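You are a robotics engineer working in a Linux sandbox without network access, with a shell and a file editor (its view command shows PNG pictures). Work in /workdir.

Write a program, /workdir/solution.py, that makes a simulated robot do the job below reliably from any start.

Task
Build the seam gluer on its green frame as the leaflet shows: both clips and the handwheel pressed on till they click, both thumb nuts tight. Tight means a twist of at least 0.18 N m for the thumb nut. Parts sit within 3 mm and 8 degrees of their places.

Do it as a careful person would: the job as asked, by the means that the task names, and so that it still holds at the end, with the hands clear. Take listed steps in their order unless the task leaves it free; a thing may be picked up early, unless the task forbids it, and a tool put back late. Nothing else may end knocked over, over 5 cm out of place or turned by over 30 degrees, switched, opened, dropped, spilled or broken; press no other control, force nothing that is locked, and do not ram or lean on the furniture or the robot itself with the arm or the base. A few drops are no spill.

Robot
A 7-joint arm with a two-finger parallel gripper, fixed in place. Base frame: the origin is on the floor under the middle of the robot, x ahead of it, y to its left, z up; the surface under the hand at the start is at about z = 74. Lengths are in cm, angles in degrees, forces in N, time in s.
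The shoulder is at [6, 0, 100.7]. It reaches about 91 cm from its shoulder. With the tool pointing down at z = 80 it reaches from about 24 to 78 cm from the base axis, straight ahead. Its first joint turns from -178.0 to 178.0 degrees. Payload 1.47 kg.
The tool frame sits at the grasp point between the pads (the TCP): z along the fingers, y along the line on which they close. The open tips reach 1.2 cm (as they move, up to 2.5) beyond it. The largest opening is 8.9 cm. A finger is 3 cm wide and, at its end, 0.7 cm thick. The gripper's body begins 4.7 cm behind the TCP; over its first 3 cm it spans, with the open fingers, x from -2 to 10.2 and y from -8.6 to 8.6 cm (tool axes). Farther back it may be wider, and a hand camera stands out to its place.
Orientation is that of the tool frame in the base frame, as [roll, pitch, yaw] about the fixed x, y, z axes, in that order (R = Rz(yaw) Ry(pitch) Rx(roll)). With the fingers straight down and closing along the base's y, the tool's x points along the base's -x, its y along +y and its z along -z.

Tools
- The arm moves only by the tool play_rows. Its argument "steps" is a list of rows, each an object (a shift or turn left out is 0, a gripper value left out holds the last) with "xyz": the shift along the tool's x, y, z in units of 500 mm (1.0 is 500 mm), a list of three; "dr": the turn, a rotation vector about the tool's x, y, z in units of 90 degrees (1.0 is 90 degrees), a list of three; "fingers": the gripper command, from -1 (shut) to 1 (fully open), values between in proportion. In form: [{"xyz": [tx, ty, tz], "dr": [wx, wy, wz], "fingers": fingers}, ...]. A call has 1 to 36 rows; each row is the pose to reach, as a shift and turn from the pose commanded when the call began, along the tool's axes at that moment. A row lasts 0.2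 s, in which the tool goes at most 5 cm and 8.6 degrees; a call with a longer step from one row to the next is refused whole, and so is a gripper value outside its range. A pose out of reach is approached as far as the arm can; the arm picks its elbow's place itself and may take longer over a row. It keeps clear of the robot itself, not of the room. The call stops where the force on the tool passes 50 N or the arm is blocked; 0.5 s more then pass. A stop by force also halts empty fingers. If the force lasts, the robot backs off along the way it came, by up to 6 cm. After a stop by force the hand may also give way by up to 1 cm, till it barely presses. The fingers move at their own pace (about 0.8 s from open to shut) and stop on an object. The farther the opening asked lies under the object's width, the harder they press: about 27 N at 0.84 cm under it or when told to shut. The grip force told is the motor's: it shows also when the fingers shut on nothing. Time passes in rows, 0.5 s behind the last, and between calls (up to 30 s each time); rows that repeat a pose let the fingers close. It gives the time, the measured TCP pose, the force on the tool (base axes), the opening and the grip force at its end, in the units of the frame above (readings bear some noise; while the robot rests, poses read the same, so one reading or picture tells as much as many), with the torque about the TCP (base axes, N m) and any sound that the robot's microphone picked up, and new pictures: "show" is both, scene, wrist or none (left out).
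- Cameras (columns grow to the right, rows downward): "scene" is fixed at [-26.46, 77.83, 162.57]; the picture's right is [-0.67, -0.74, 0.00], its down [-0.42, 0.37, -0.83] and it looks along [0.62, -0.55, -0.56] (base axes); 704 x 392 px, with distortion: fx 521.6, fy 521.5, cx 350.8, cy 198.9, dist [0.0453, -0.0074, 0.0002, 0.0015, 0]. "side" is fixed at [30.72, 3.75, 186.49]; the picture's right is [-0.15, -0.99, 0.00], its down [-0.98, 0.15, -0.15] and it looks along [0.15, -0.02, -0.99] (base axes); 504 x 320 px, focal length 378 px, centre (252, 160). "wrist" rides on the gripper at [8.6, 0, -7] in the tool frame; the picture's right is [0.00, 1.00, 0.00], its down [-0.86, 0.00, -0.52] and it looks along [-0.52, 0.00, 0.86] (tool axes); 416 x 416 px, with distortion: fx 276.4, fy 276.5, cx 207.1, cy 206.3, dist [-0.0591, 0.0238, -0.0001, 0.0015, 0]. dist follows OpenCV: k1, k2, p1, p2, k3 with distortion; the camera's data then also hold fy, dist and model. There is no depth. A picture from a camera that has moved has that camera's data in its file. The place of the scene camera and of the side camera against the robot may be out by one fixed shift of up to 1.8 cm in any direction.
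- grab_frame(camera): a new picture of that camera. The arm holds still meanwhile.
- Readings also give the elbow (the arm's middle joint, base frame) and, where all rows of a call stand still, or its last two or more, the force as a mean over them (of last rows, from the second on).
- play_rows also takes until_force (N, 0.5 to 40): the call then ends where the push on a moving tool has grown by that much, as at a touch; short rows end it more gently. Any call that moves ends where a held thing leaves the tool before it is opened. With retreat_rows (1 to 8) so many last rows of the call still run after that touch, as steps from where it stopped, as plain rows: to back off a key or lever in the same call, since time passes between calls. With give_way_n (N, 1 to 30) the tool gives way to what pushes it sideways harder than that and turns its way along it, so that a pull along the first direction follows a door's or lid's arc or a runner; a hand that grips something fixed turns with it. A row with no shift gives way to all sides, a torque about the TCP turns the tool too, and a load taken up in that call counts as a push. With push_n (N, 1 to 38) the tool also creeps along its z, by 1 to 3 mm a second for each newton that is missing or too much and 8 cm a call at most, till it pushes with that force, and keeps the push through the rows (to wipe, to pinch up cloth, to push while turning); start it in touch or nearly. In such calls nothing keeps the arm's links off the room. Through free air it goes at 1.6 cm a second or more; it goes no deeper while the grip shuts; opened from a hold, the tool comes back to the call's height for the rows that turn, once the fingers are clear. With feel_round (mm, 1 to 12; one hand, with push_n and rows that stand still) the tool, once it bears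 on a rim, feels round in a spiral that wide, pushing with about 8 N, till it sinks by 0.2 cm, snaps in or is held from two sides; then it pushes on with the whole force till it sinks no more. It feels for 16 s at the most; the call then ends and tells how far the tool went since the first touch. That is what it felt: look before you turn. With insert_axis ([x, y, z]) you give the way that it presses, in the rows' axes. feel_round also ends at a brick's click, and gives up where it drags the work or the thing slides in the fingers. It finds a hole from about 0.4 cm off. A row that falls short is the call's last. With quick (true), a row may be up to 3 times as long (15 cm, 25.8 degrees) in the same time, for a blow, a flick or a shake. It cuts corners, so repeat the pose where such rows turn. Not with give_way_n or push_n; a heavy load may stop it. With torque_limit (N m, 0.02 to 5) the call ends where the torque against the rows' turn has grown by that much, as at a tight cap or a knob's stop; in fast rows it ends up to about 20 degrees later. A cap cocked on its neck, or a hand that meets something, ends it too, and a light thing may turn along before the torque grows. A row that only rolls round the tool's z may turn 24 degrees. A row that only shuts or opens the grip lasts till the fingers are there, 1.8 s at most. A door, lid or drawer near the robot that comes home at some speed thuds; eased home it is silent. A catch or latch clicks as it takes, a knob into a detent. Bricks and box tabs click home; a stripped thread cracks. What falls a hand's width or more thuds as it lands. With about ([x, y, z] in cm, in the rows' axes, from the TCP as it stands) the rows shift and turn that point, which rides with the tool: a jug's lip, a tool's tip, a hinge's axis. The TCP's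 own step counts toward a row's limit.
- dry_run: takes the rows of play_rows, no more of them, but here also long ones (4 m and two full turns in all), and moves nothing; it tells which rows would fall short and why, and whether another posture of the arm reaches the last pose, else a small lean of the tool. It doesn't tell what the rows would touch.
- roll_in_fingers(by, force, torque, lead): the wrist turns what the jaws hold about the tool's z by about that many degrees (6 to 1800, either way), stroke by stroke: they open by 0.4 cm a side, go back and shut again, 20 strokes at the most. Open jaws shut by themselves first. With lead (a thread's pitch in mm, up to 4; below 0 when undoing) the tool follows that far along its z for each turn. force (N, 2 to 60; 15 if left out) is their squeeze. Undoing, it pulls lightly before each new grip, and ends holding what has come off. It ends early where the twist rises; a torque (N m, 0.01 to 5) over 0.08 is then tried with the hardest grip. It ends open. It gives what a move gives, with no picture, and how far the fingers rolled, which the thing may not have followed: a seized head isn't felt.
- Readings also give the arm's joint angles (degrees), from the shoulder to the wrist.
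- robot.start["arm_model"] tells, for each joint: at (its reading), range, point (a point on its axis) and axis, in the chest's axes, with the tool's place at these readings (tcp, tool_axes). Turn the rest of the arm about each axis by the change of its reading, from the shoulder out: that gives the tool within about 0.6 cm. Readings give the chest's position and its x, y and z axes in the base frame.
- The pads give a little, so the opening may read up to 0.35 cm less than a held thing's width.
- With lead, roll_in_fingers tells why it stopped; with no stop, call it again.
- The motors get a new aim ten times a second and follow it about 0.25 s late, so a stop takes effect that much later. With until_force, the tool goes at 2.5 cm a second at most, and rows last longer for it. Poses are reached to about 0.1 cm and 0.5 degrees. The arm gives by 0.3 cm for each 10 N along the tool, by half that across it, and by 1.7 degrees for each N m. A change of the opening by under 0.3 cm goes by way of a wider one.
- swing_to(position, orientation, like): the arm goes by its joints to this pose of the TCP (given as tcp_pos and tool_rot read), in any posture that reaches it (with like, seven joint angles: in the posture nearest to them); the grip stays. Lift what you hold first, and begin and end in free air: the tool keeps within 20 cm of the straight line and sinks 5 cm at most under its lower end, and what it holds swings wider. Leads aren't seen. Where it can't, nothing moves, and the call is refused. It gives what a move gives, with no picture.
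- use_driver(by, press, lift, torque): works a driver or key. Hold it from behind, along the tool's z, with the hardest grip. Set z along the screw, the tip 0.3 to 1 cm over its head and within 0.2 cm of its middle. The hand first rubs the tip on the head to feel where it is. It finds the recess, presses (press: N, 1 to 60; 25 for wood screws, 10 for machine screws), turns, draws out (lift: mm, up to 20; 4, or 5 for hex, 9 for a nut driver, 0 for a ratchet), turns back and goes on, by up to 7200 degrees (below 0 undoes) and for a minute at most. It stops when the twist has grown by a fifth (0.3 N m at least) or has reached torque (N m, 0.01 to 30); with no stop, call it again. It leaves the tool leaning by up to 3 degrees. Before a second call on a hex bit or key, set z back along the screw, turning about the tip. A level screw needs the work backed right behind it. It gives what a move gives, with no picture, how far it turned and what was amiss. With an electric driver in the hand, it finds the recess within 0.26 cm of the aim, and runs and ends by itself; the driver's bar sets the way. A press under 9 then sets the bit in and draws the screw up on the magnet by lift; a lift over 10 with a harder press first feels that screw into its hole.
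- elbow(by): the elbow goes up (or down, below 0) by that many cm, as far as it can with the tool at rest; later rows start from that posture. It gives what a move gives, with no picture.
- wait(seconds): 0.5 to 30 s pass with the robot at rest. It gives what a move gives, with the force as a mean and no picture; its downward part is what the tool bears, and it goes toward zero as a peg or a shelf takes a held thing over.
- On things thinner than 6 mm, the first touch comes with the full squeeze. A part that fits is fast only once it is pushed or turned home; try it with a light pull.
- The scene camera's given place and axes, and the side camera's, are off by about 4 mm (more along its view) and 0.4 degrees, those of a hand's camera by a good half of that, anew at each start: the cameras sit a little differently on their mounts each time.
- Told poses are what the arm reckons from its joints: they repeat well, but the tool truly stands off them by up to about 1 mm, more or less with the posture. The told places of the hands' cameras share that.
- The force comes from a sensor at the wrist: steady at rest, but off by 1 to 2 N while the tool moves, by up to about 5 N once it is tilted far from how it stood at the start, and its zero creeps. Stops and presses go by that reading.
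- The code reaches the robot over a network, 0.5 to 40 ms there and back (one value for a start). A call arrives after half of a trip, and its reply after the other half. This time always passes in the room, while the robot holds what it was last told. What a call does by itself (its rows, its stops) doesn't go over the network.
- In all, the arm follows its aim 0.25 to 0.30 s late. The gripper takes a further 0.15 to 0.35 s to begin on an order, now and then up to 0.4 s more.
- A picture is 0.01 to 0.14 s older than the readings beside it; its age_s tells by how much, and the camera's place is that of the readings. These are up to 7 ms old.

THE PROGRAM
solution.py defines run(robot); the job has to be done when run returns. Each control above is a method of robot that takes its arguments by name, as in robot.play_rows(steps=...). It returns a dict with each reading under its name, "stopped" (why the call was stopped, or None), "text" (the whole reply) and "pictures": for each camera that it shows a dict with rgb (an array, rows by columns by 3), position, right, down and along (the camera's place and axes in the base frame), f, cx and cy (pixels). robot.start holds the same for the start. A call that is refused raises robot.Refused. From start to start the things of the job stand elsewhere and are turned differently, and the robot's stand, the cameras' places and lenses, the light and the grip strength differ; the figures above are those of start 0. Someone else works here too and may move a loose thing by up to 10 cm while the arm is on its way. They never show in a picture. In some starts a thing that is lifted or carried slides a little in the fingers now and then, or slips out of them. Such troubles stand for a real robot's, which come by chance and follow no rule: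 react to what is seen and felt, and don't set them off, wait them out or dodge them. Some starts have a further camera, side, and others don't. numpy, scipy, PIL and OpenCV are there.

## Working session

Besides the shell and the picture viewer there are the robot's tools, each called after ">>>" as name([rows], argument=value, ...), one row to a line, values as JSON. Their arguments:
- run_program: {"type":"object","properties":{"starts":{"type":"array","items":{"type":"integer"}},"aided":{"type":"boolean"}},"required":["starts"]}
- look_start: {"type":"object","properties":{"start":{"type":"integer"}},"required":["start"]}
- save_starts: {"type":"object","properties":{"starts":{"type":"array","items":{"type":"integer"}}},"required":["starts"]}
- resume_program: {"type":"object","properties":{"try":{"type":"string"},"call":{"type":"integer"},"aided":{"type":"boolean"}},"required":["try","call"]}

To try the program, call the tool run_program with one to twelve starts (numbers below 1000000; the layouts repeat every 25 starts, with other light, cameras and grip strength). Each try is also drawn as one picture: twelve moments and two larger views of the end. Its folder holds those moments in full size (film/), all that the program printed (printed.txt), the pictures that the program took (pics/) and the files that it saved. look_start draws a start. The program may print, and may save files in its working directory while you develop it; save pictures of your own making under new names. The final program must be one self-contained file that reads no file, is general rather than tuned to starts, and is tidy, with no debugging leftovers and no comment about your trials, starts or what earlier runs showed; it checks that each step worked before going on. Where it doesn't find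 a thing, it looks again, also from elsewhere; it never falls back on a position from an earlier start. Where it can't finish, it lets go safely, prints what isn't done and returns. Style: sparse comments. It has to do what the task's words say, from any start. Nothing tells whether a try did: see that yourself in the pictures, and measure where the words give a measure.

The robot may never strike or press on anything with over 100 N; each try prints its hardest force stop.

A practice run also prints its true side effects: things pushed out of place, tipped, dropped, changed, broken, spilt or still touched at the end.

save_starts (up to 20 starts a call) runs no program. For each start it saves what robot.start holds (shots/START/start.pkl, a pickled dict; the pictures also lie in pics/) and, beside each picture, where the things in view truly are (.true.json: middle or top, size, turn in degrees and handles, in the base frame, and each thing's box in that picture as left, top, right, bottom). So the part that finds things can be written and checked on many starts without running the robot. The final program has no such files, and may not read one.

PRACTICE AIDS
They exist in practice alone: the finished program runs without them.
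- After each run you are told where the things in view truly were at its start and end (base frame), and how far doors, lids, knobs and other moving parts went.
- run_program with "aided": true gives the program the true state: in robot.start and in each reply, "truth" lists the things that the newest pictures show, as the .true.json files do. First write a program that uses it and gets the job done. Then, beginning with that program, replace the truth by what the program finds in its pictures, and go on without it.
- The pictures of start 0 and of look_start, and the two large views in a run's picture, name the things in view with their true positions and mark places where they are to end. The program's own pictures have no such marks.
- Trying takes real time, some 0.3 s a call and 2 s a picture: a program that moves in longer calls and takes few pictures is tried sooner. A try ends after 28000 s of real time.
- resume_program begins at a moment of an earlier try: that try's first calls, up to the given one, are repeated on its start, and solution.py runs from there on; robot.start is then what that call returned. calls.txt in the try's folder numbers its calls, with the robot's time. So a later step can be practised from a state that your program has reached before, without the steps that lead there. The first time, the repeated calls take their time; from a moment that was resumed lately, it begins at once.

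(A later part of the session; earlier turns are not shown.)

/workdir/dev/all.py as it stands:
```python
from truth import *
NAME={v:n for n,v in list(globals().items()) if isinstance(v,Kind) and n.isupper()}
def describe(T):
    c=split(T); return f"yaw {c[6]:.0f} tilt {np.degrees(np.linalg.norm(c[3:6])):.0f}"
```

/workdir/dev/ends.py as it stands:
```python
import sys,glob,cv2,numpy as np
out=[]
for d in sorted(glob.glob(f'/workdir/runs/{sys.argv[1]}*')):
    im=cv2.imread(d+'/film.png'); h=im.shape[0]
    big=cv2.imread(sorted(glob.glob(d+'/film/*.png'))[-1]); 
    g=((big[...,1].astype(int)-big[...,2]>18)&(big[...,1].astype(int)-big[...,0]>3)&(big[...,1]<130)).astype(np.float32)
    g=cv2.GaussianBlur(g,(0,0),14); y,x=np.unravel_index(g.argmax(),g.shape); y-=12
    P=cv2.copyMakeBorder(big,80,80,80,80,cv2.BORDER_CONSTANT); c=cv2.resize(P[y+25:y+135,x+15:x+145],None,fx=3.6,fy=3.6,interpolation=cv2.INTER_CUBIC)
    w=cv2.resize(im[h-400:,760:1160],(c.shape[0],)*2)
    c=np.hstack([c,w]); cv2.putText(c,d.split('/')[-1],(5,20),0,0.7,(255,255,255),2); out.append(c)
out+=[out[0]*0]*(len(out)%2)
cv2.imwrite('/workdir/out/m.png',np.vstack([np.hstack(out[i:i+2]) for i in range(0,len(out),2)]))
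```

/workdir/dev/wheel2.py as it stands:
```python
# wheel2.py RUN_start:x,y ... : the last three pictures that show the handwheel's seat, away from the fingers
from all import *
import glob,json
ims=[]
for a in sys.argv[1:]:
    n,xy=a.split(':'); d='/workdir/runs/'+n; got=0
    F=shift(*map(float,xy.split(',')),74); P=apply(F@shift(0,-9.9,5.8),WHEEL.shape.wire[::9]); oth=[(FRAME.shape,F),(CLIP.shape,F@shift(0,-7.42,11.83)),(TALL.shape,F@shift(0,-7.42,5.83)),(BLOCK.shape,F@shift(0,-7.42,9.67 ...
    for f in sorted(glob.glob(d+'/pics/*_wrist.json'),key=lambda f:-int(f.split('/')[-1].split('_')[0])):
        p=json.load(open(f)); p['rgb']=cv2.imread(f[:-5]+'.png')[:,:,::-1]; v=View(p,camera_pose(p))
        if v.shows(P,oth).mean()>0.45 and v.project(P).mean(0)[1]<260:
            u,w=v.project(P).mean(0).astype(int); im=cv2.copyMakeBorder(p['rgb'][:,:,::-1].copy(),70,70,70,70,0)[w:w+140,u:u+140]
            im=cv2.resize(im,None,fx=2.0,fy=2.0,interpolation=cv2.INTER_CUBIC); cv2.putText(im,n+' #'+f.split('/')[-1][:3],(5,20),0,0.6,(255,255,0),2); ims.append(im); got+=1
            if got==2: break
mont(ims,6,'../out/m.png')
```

View /workdir/out/e46.png

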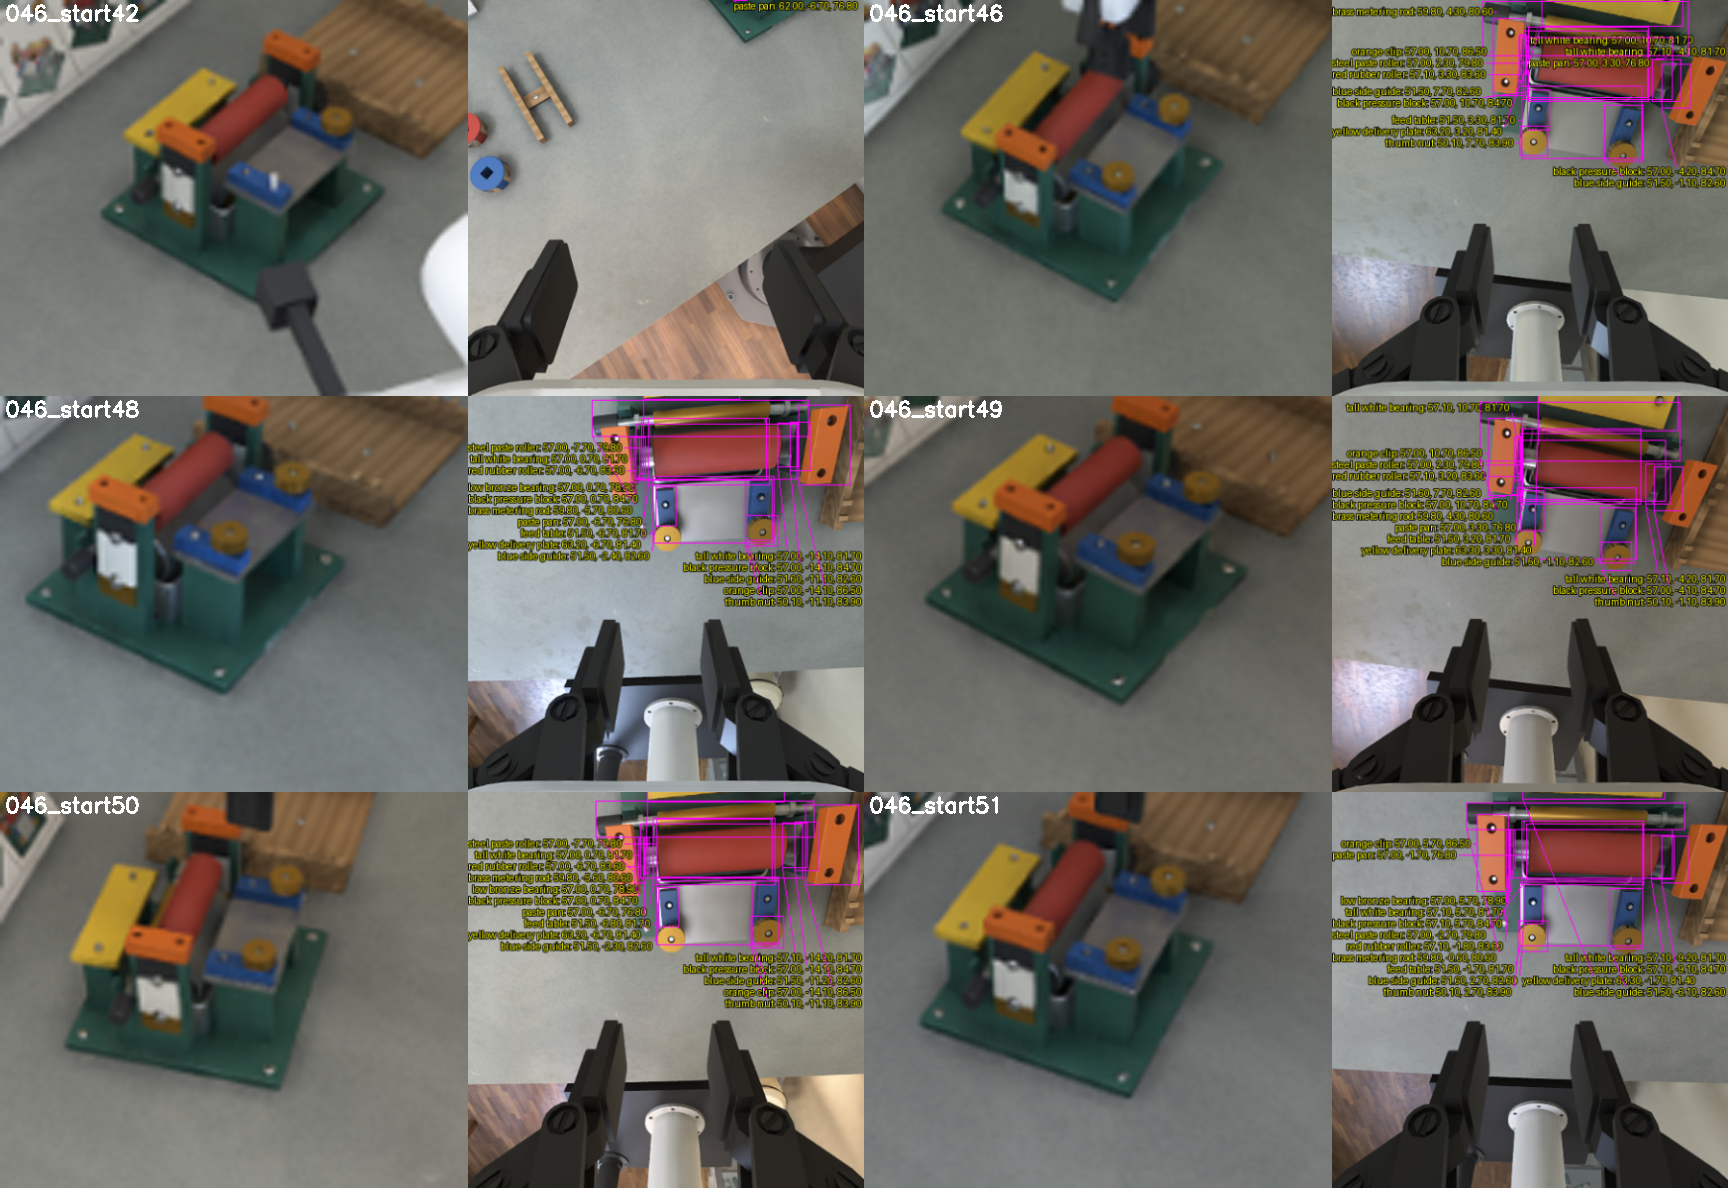

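View /workdir/out/m.png

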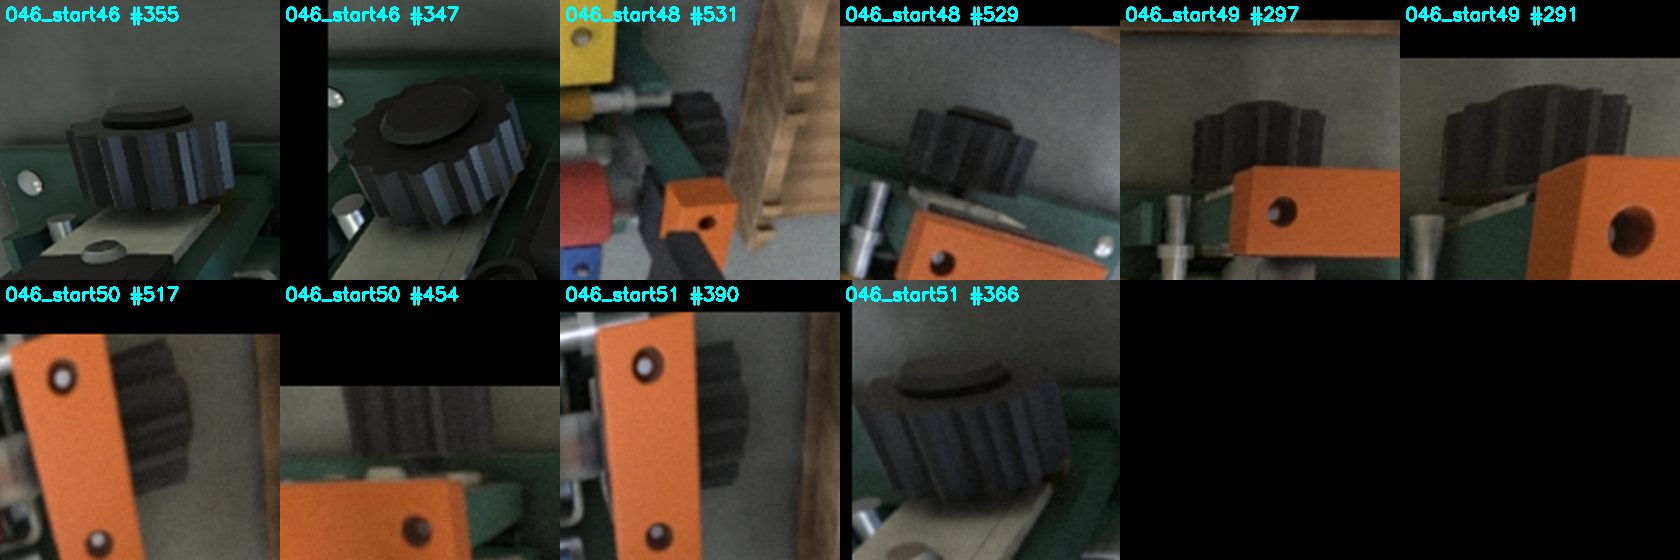

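```bash
cd /workdir/dev; export OMP_NUM_THREADS=1; timeout 15 python ends.py 044; cp ../out/m.png ../out/e44.png; timeout 20 python wheel2.py 044_start43:57,8.3 044_start44:57,-1.7 044_start45:62,3.3 044_start64:57,3.3
```

```text
(no output)
```

View /workdir/out/e44.png

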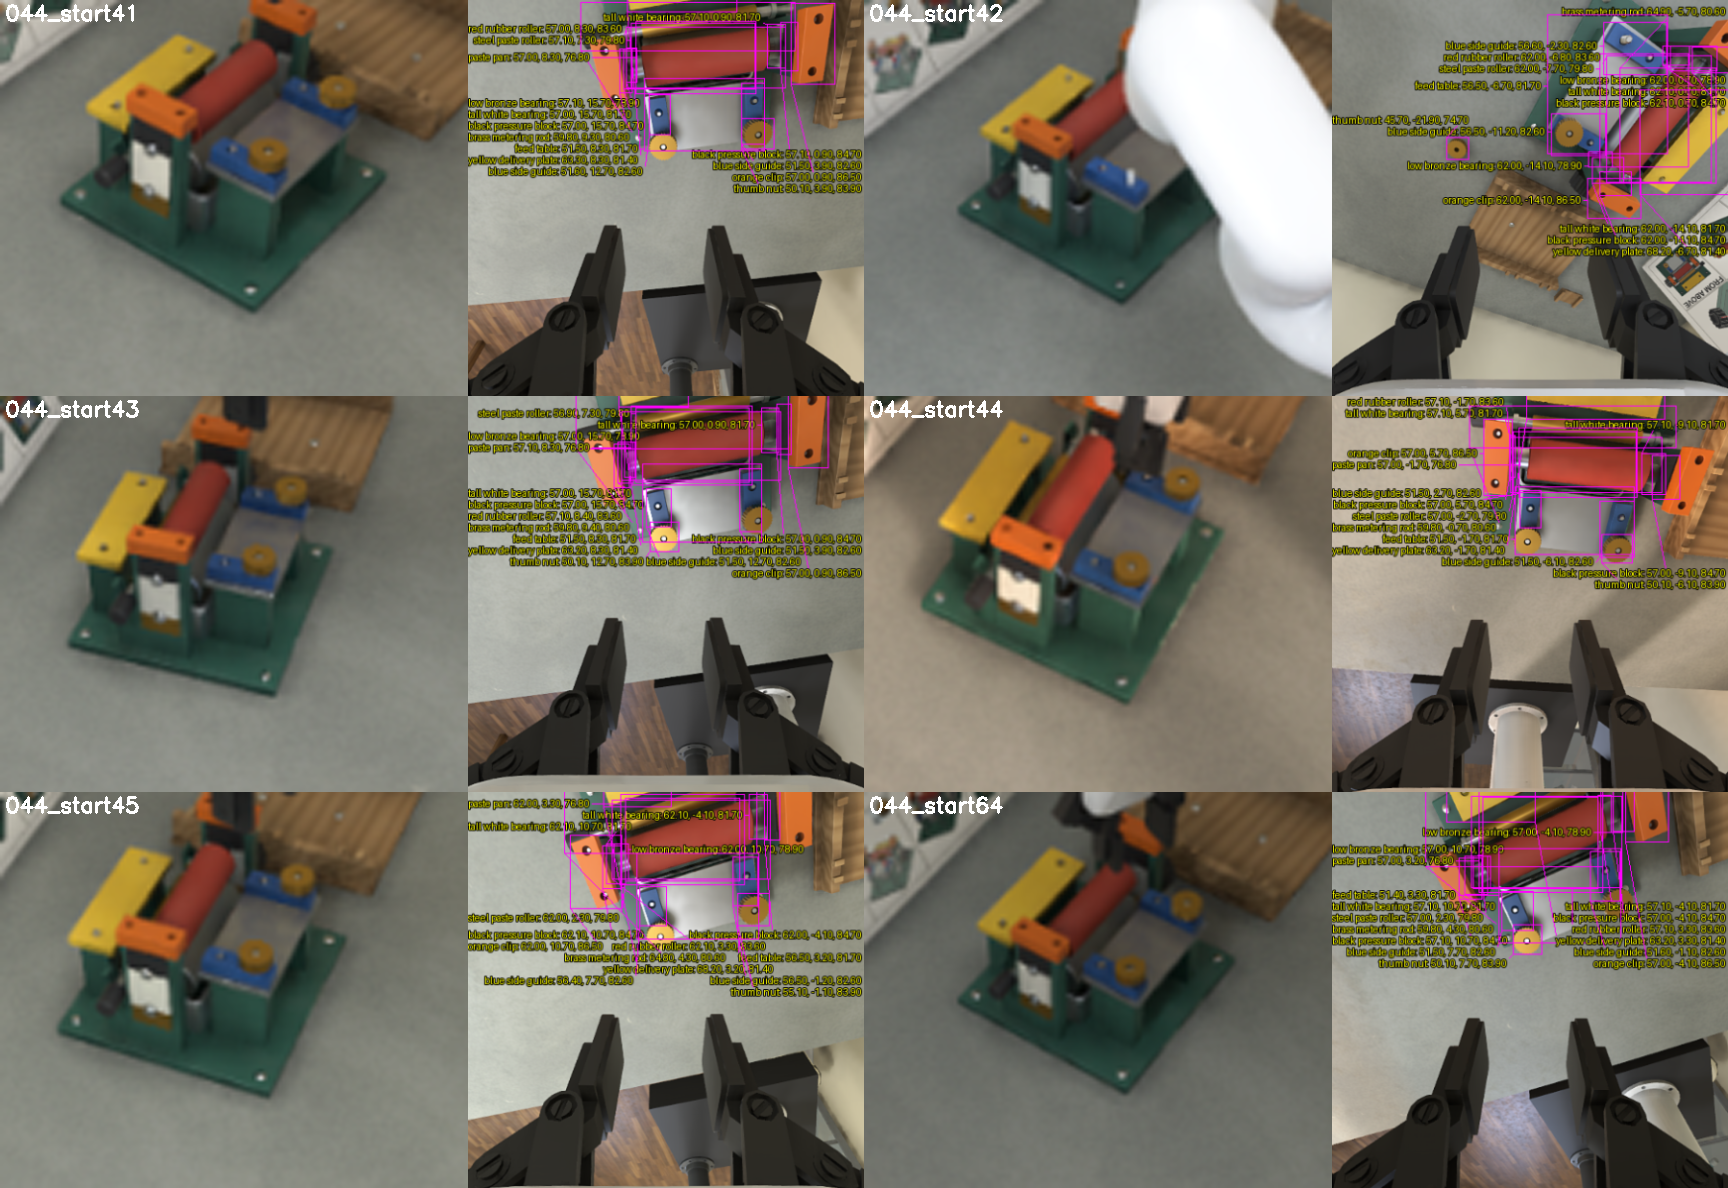

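View /workdir/out/m.png

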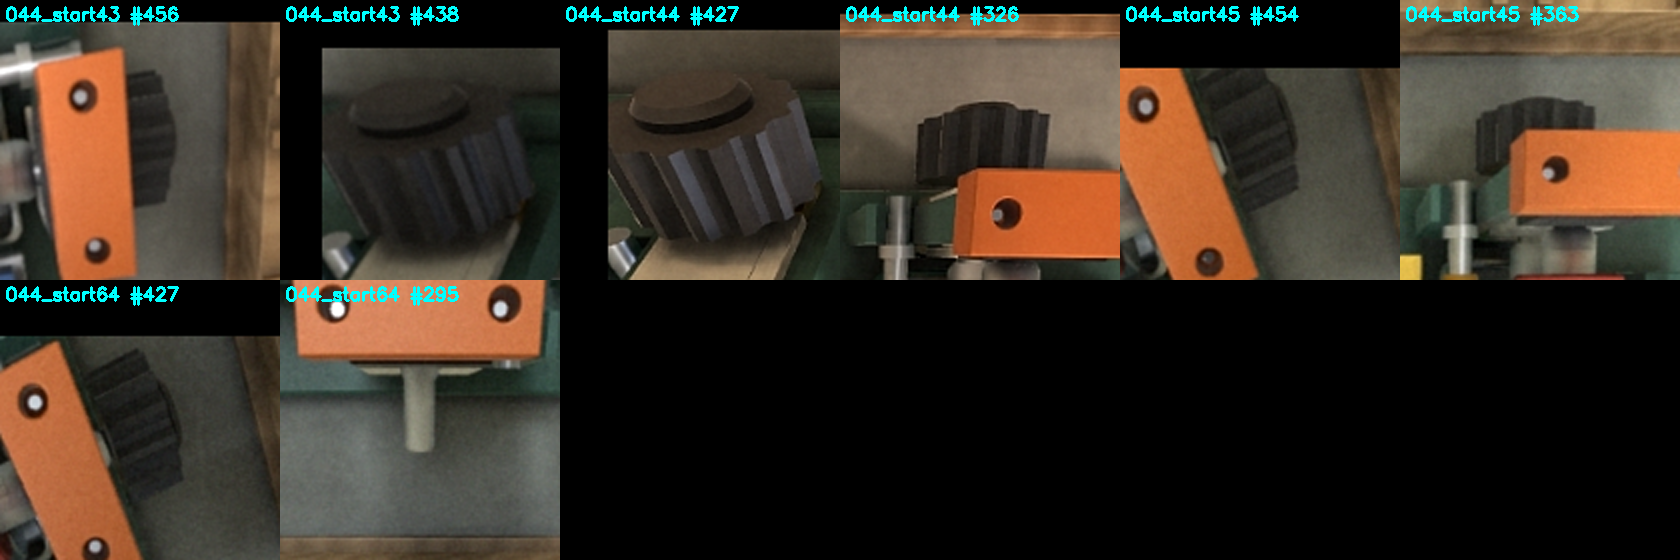

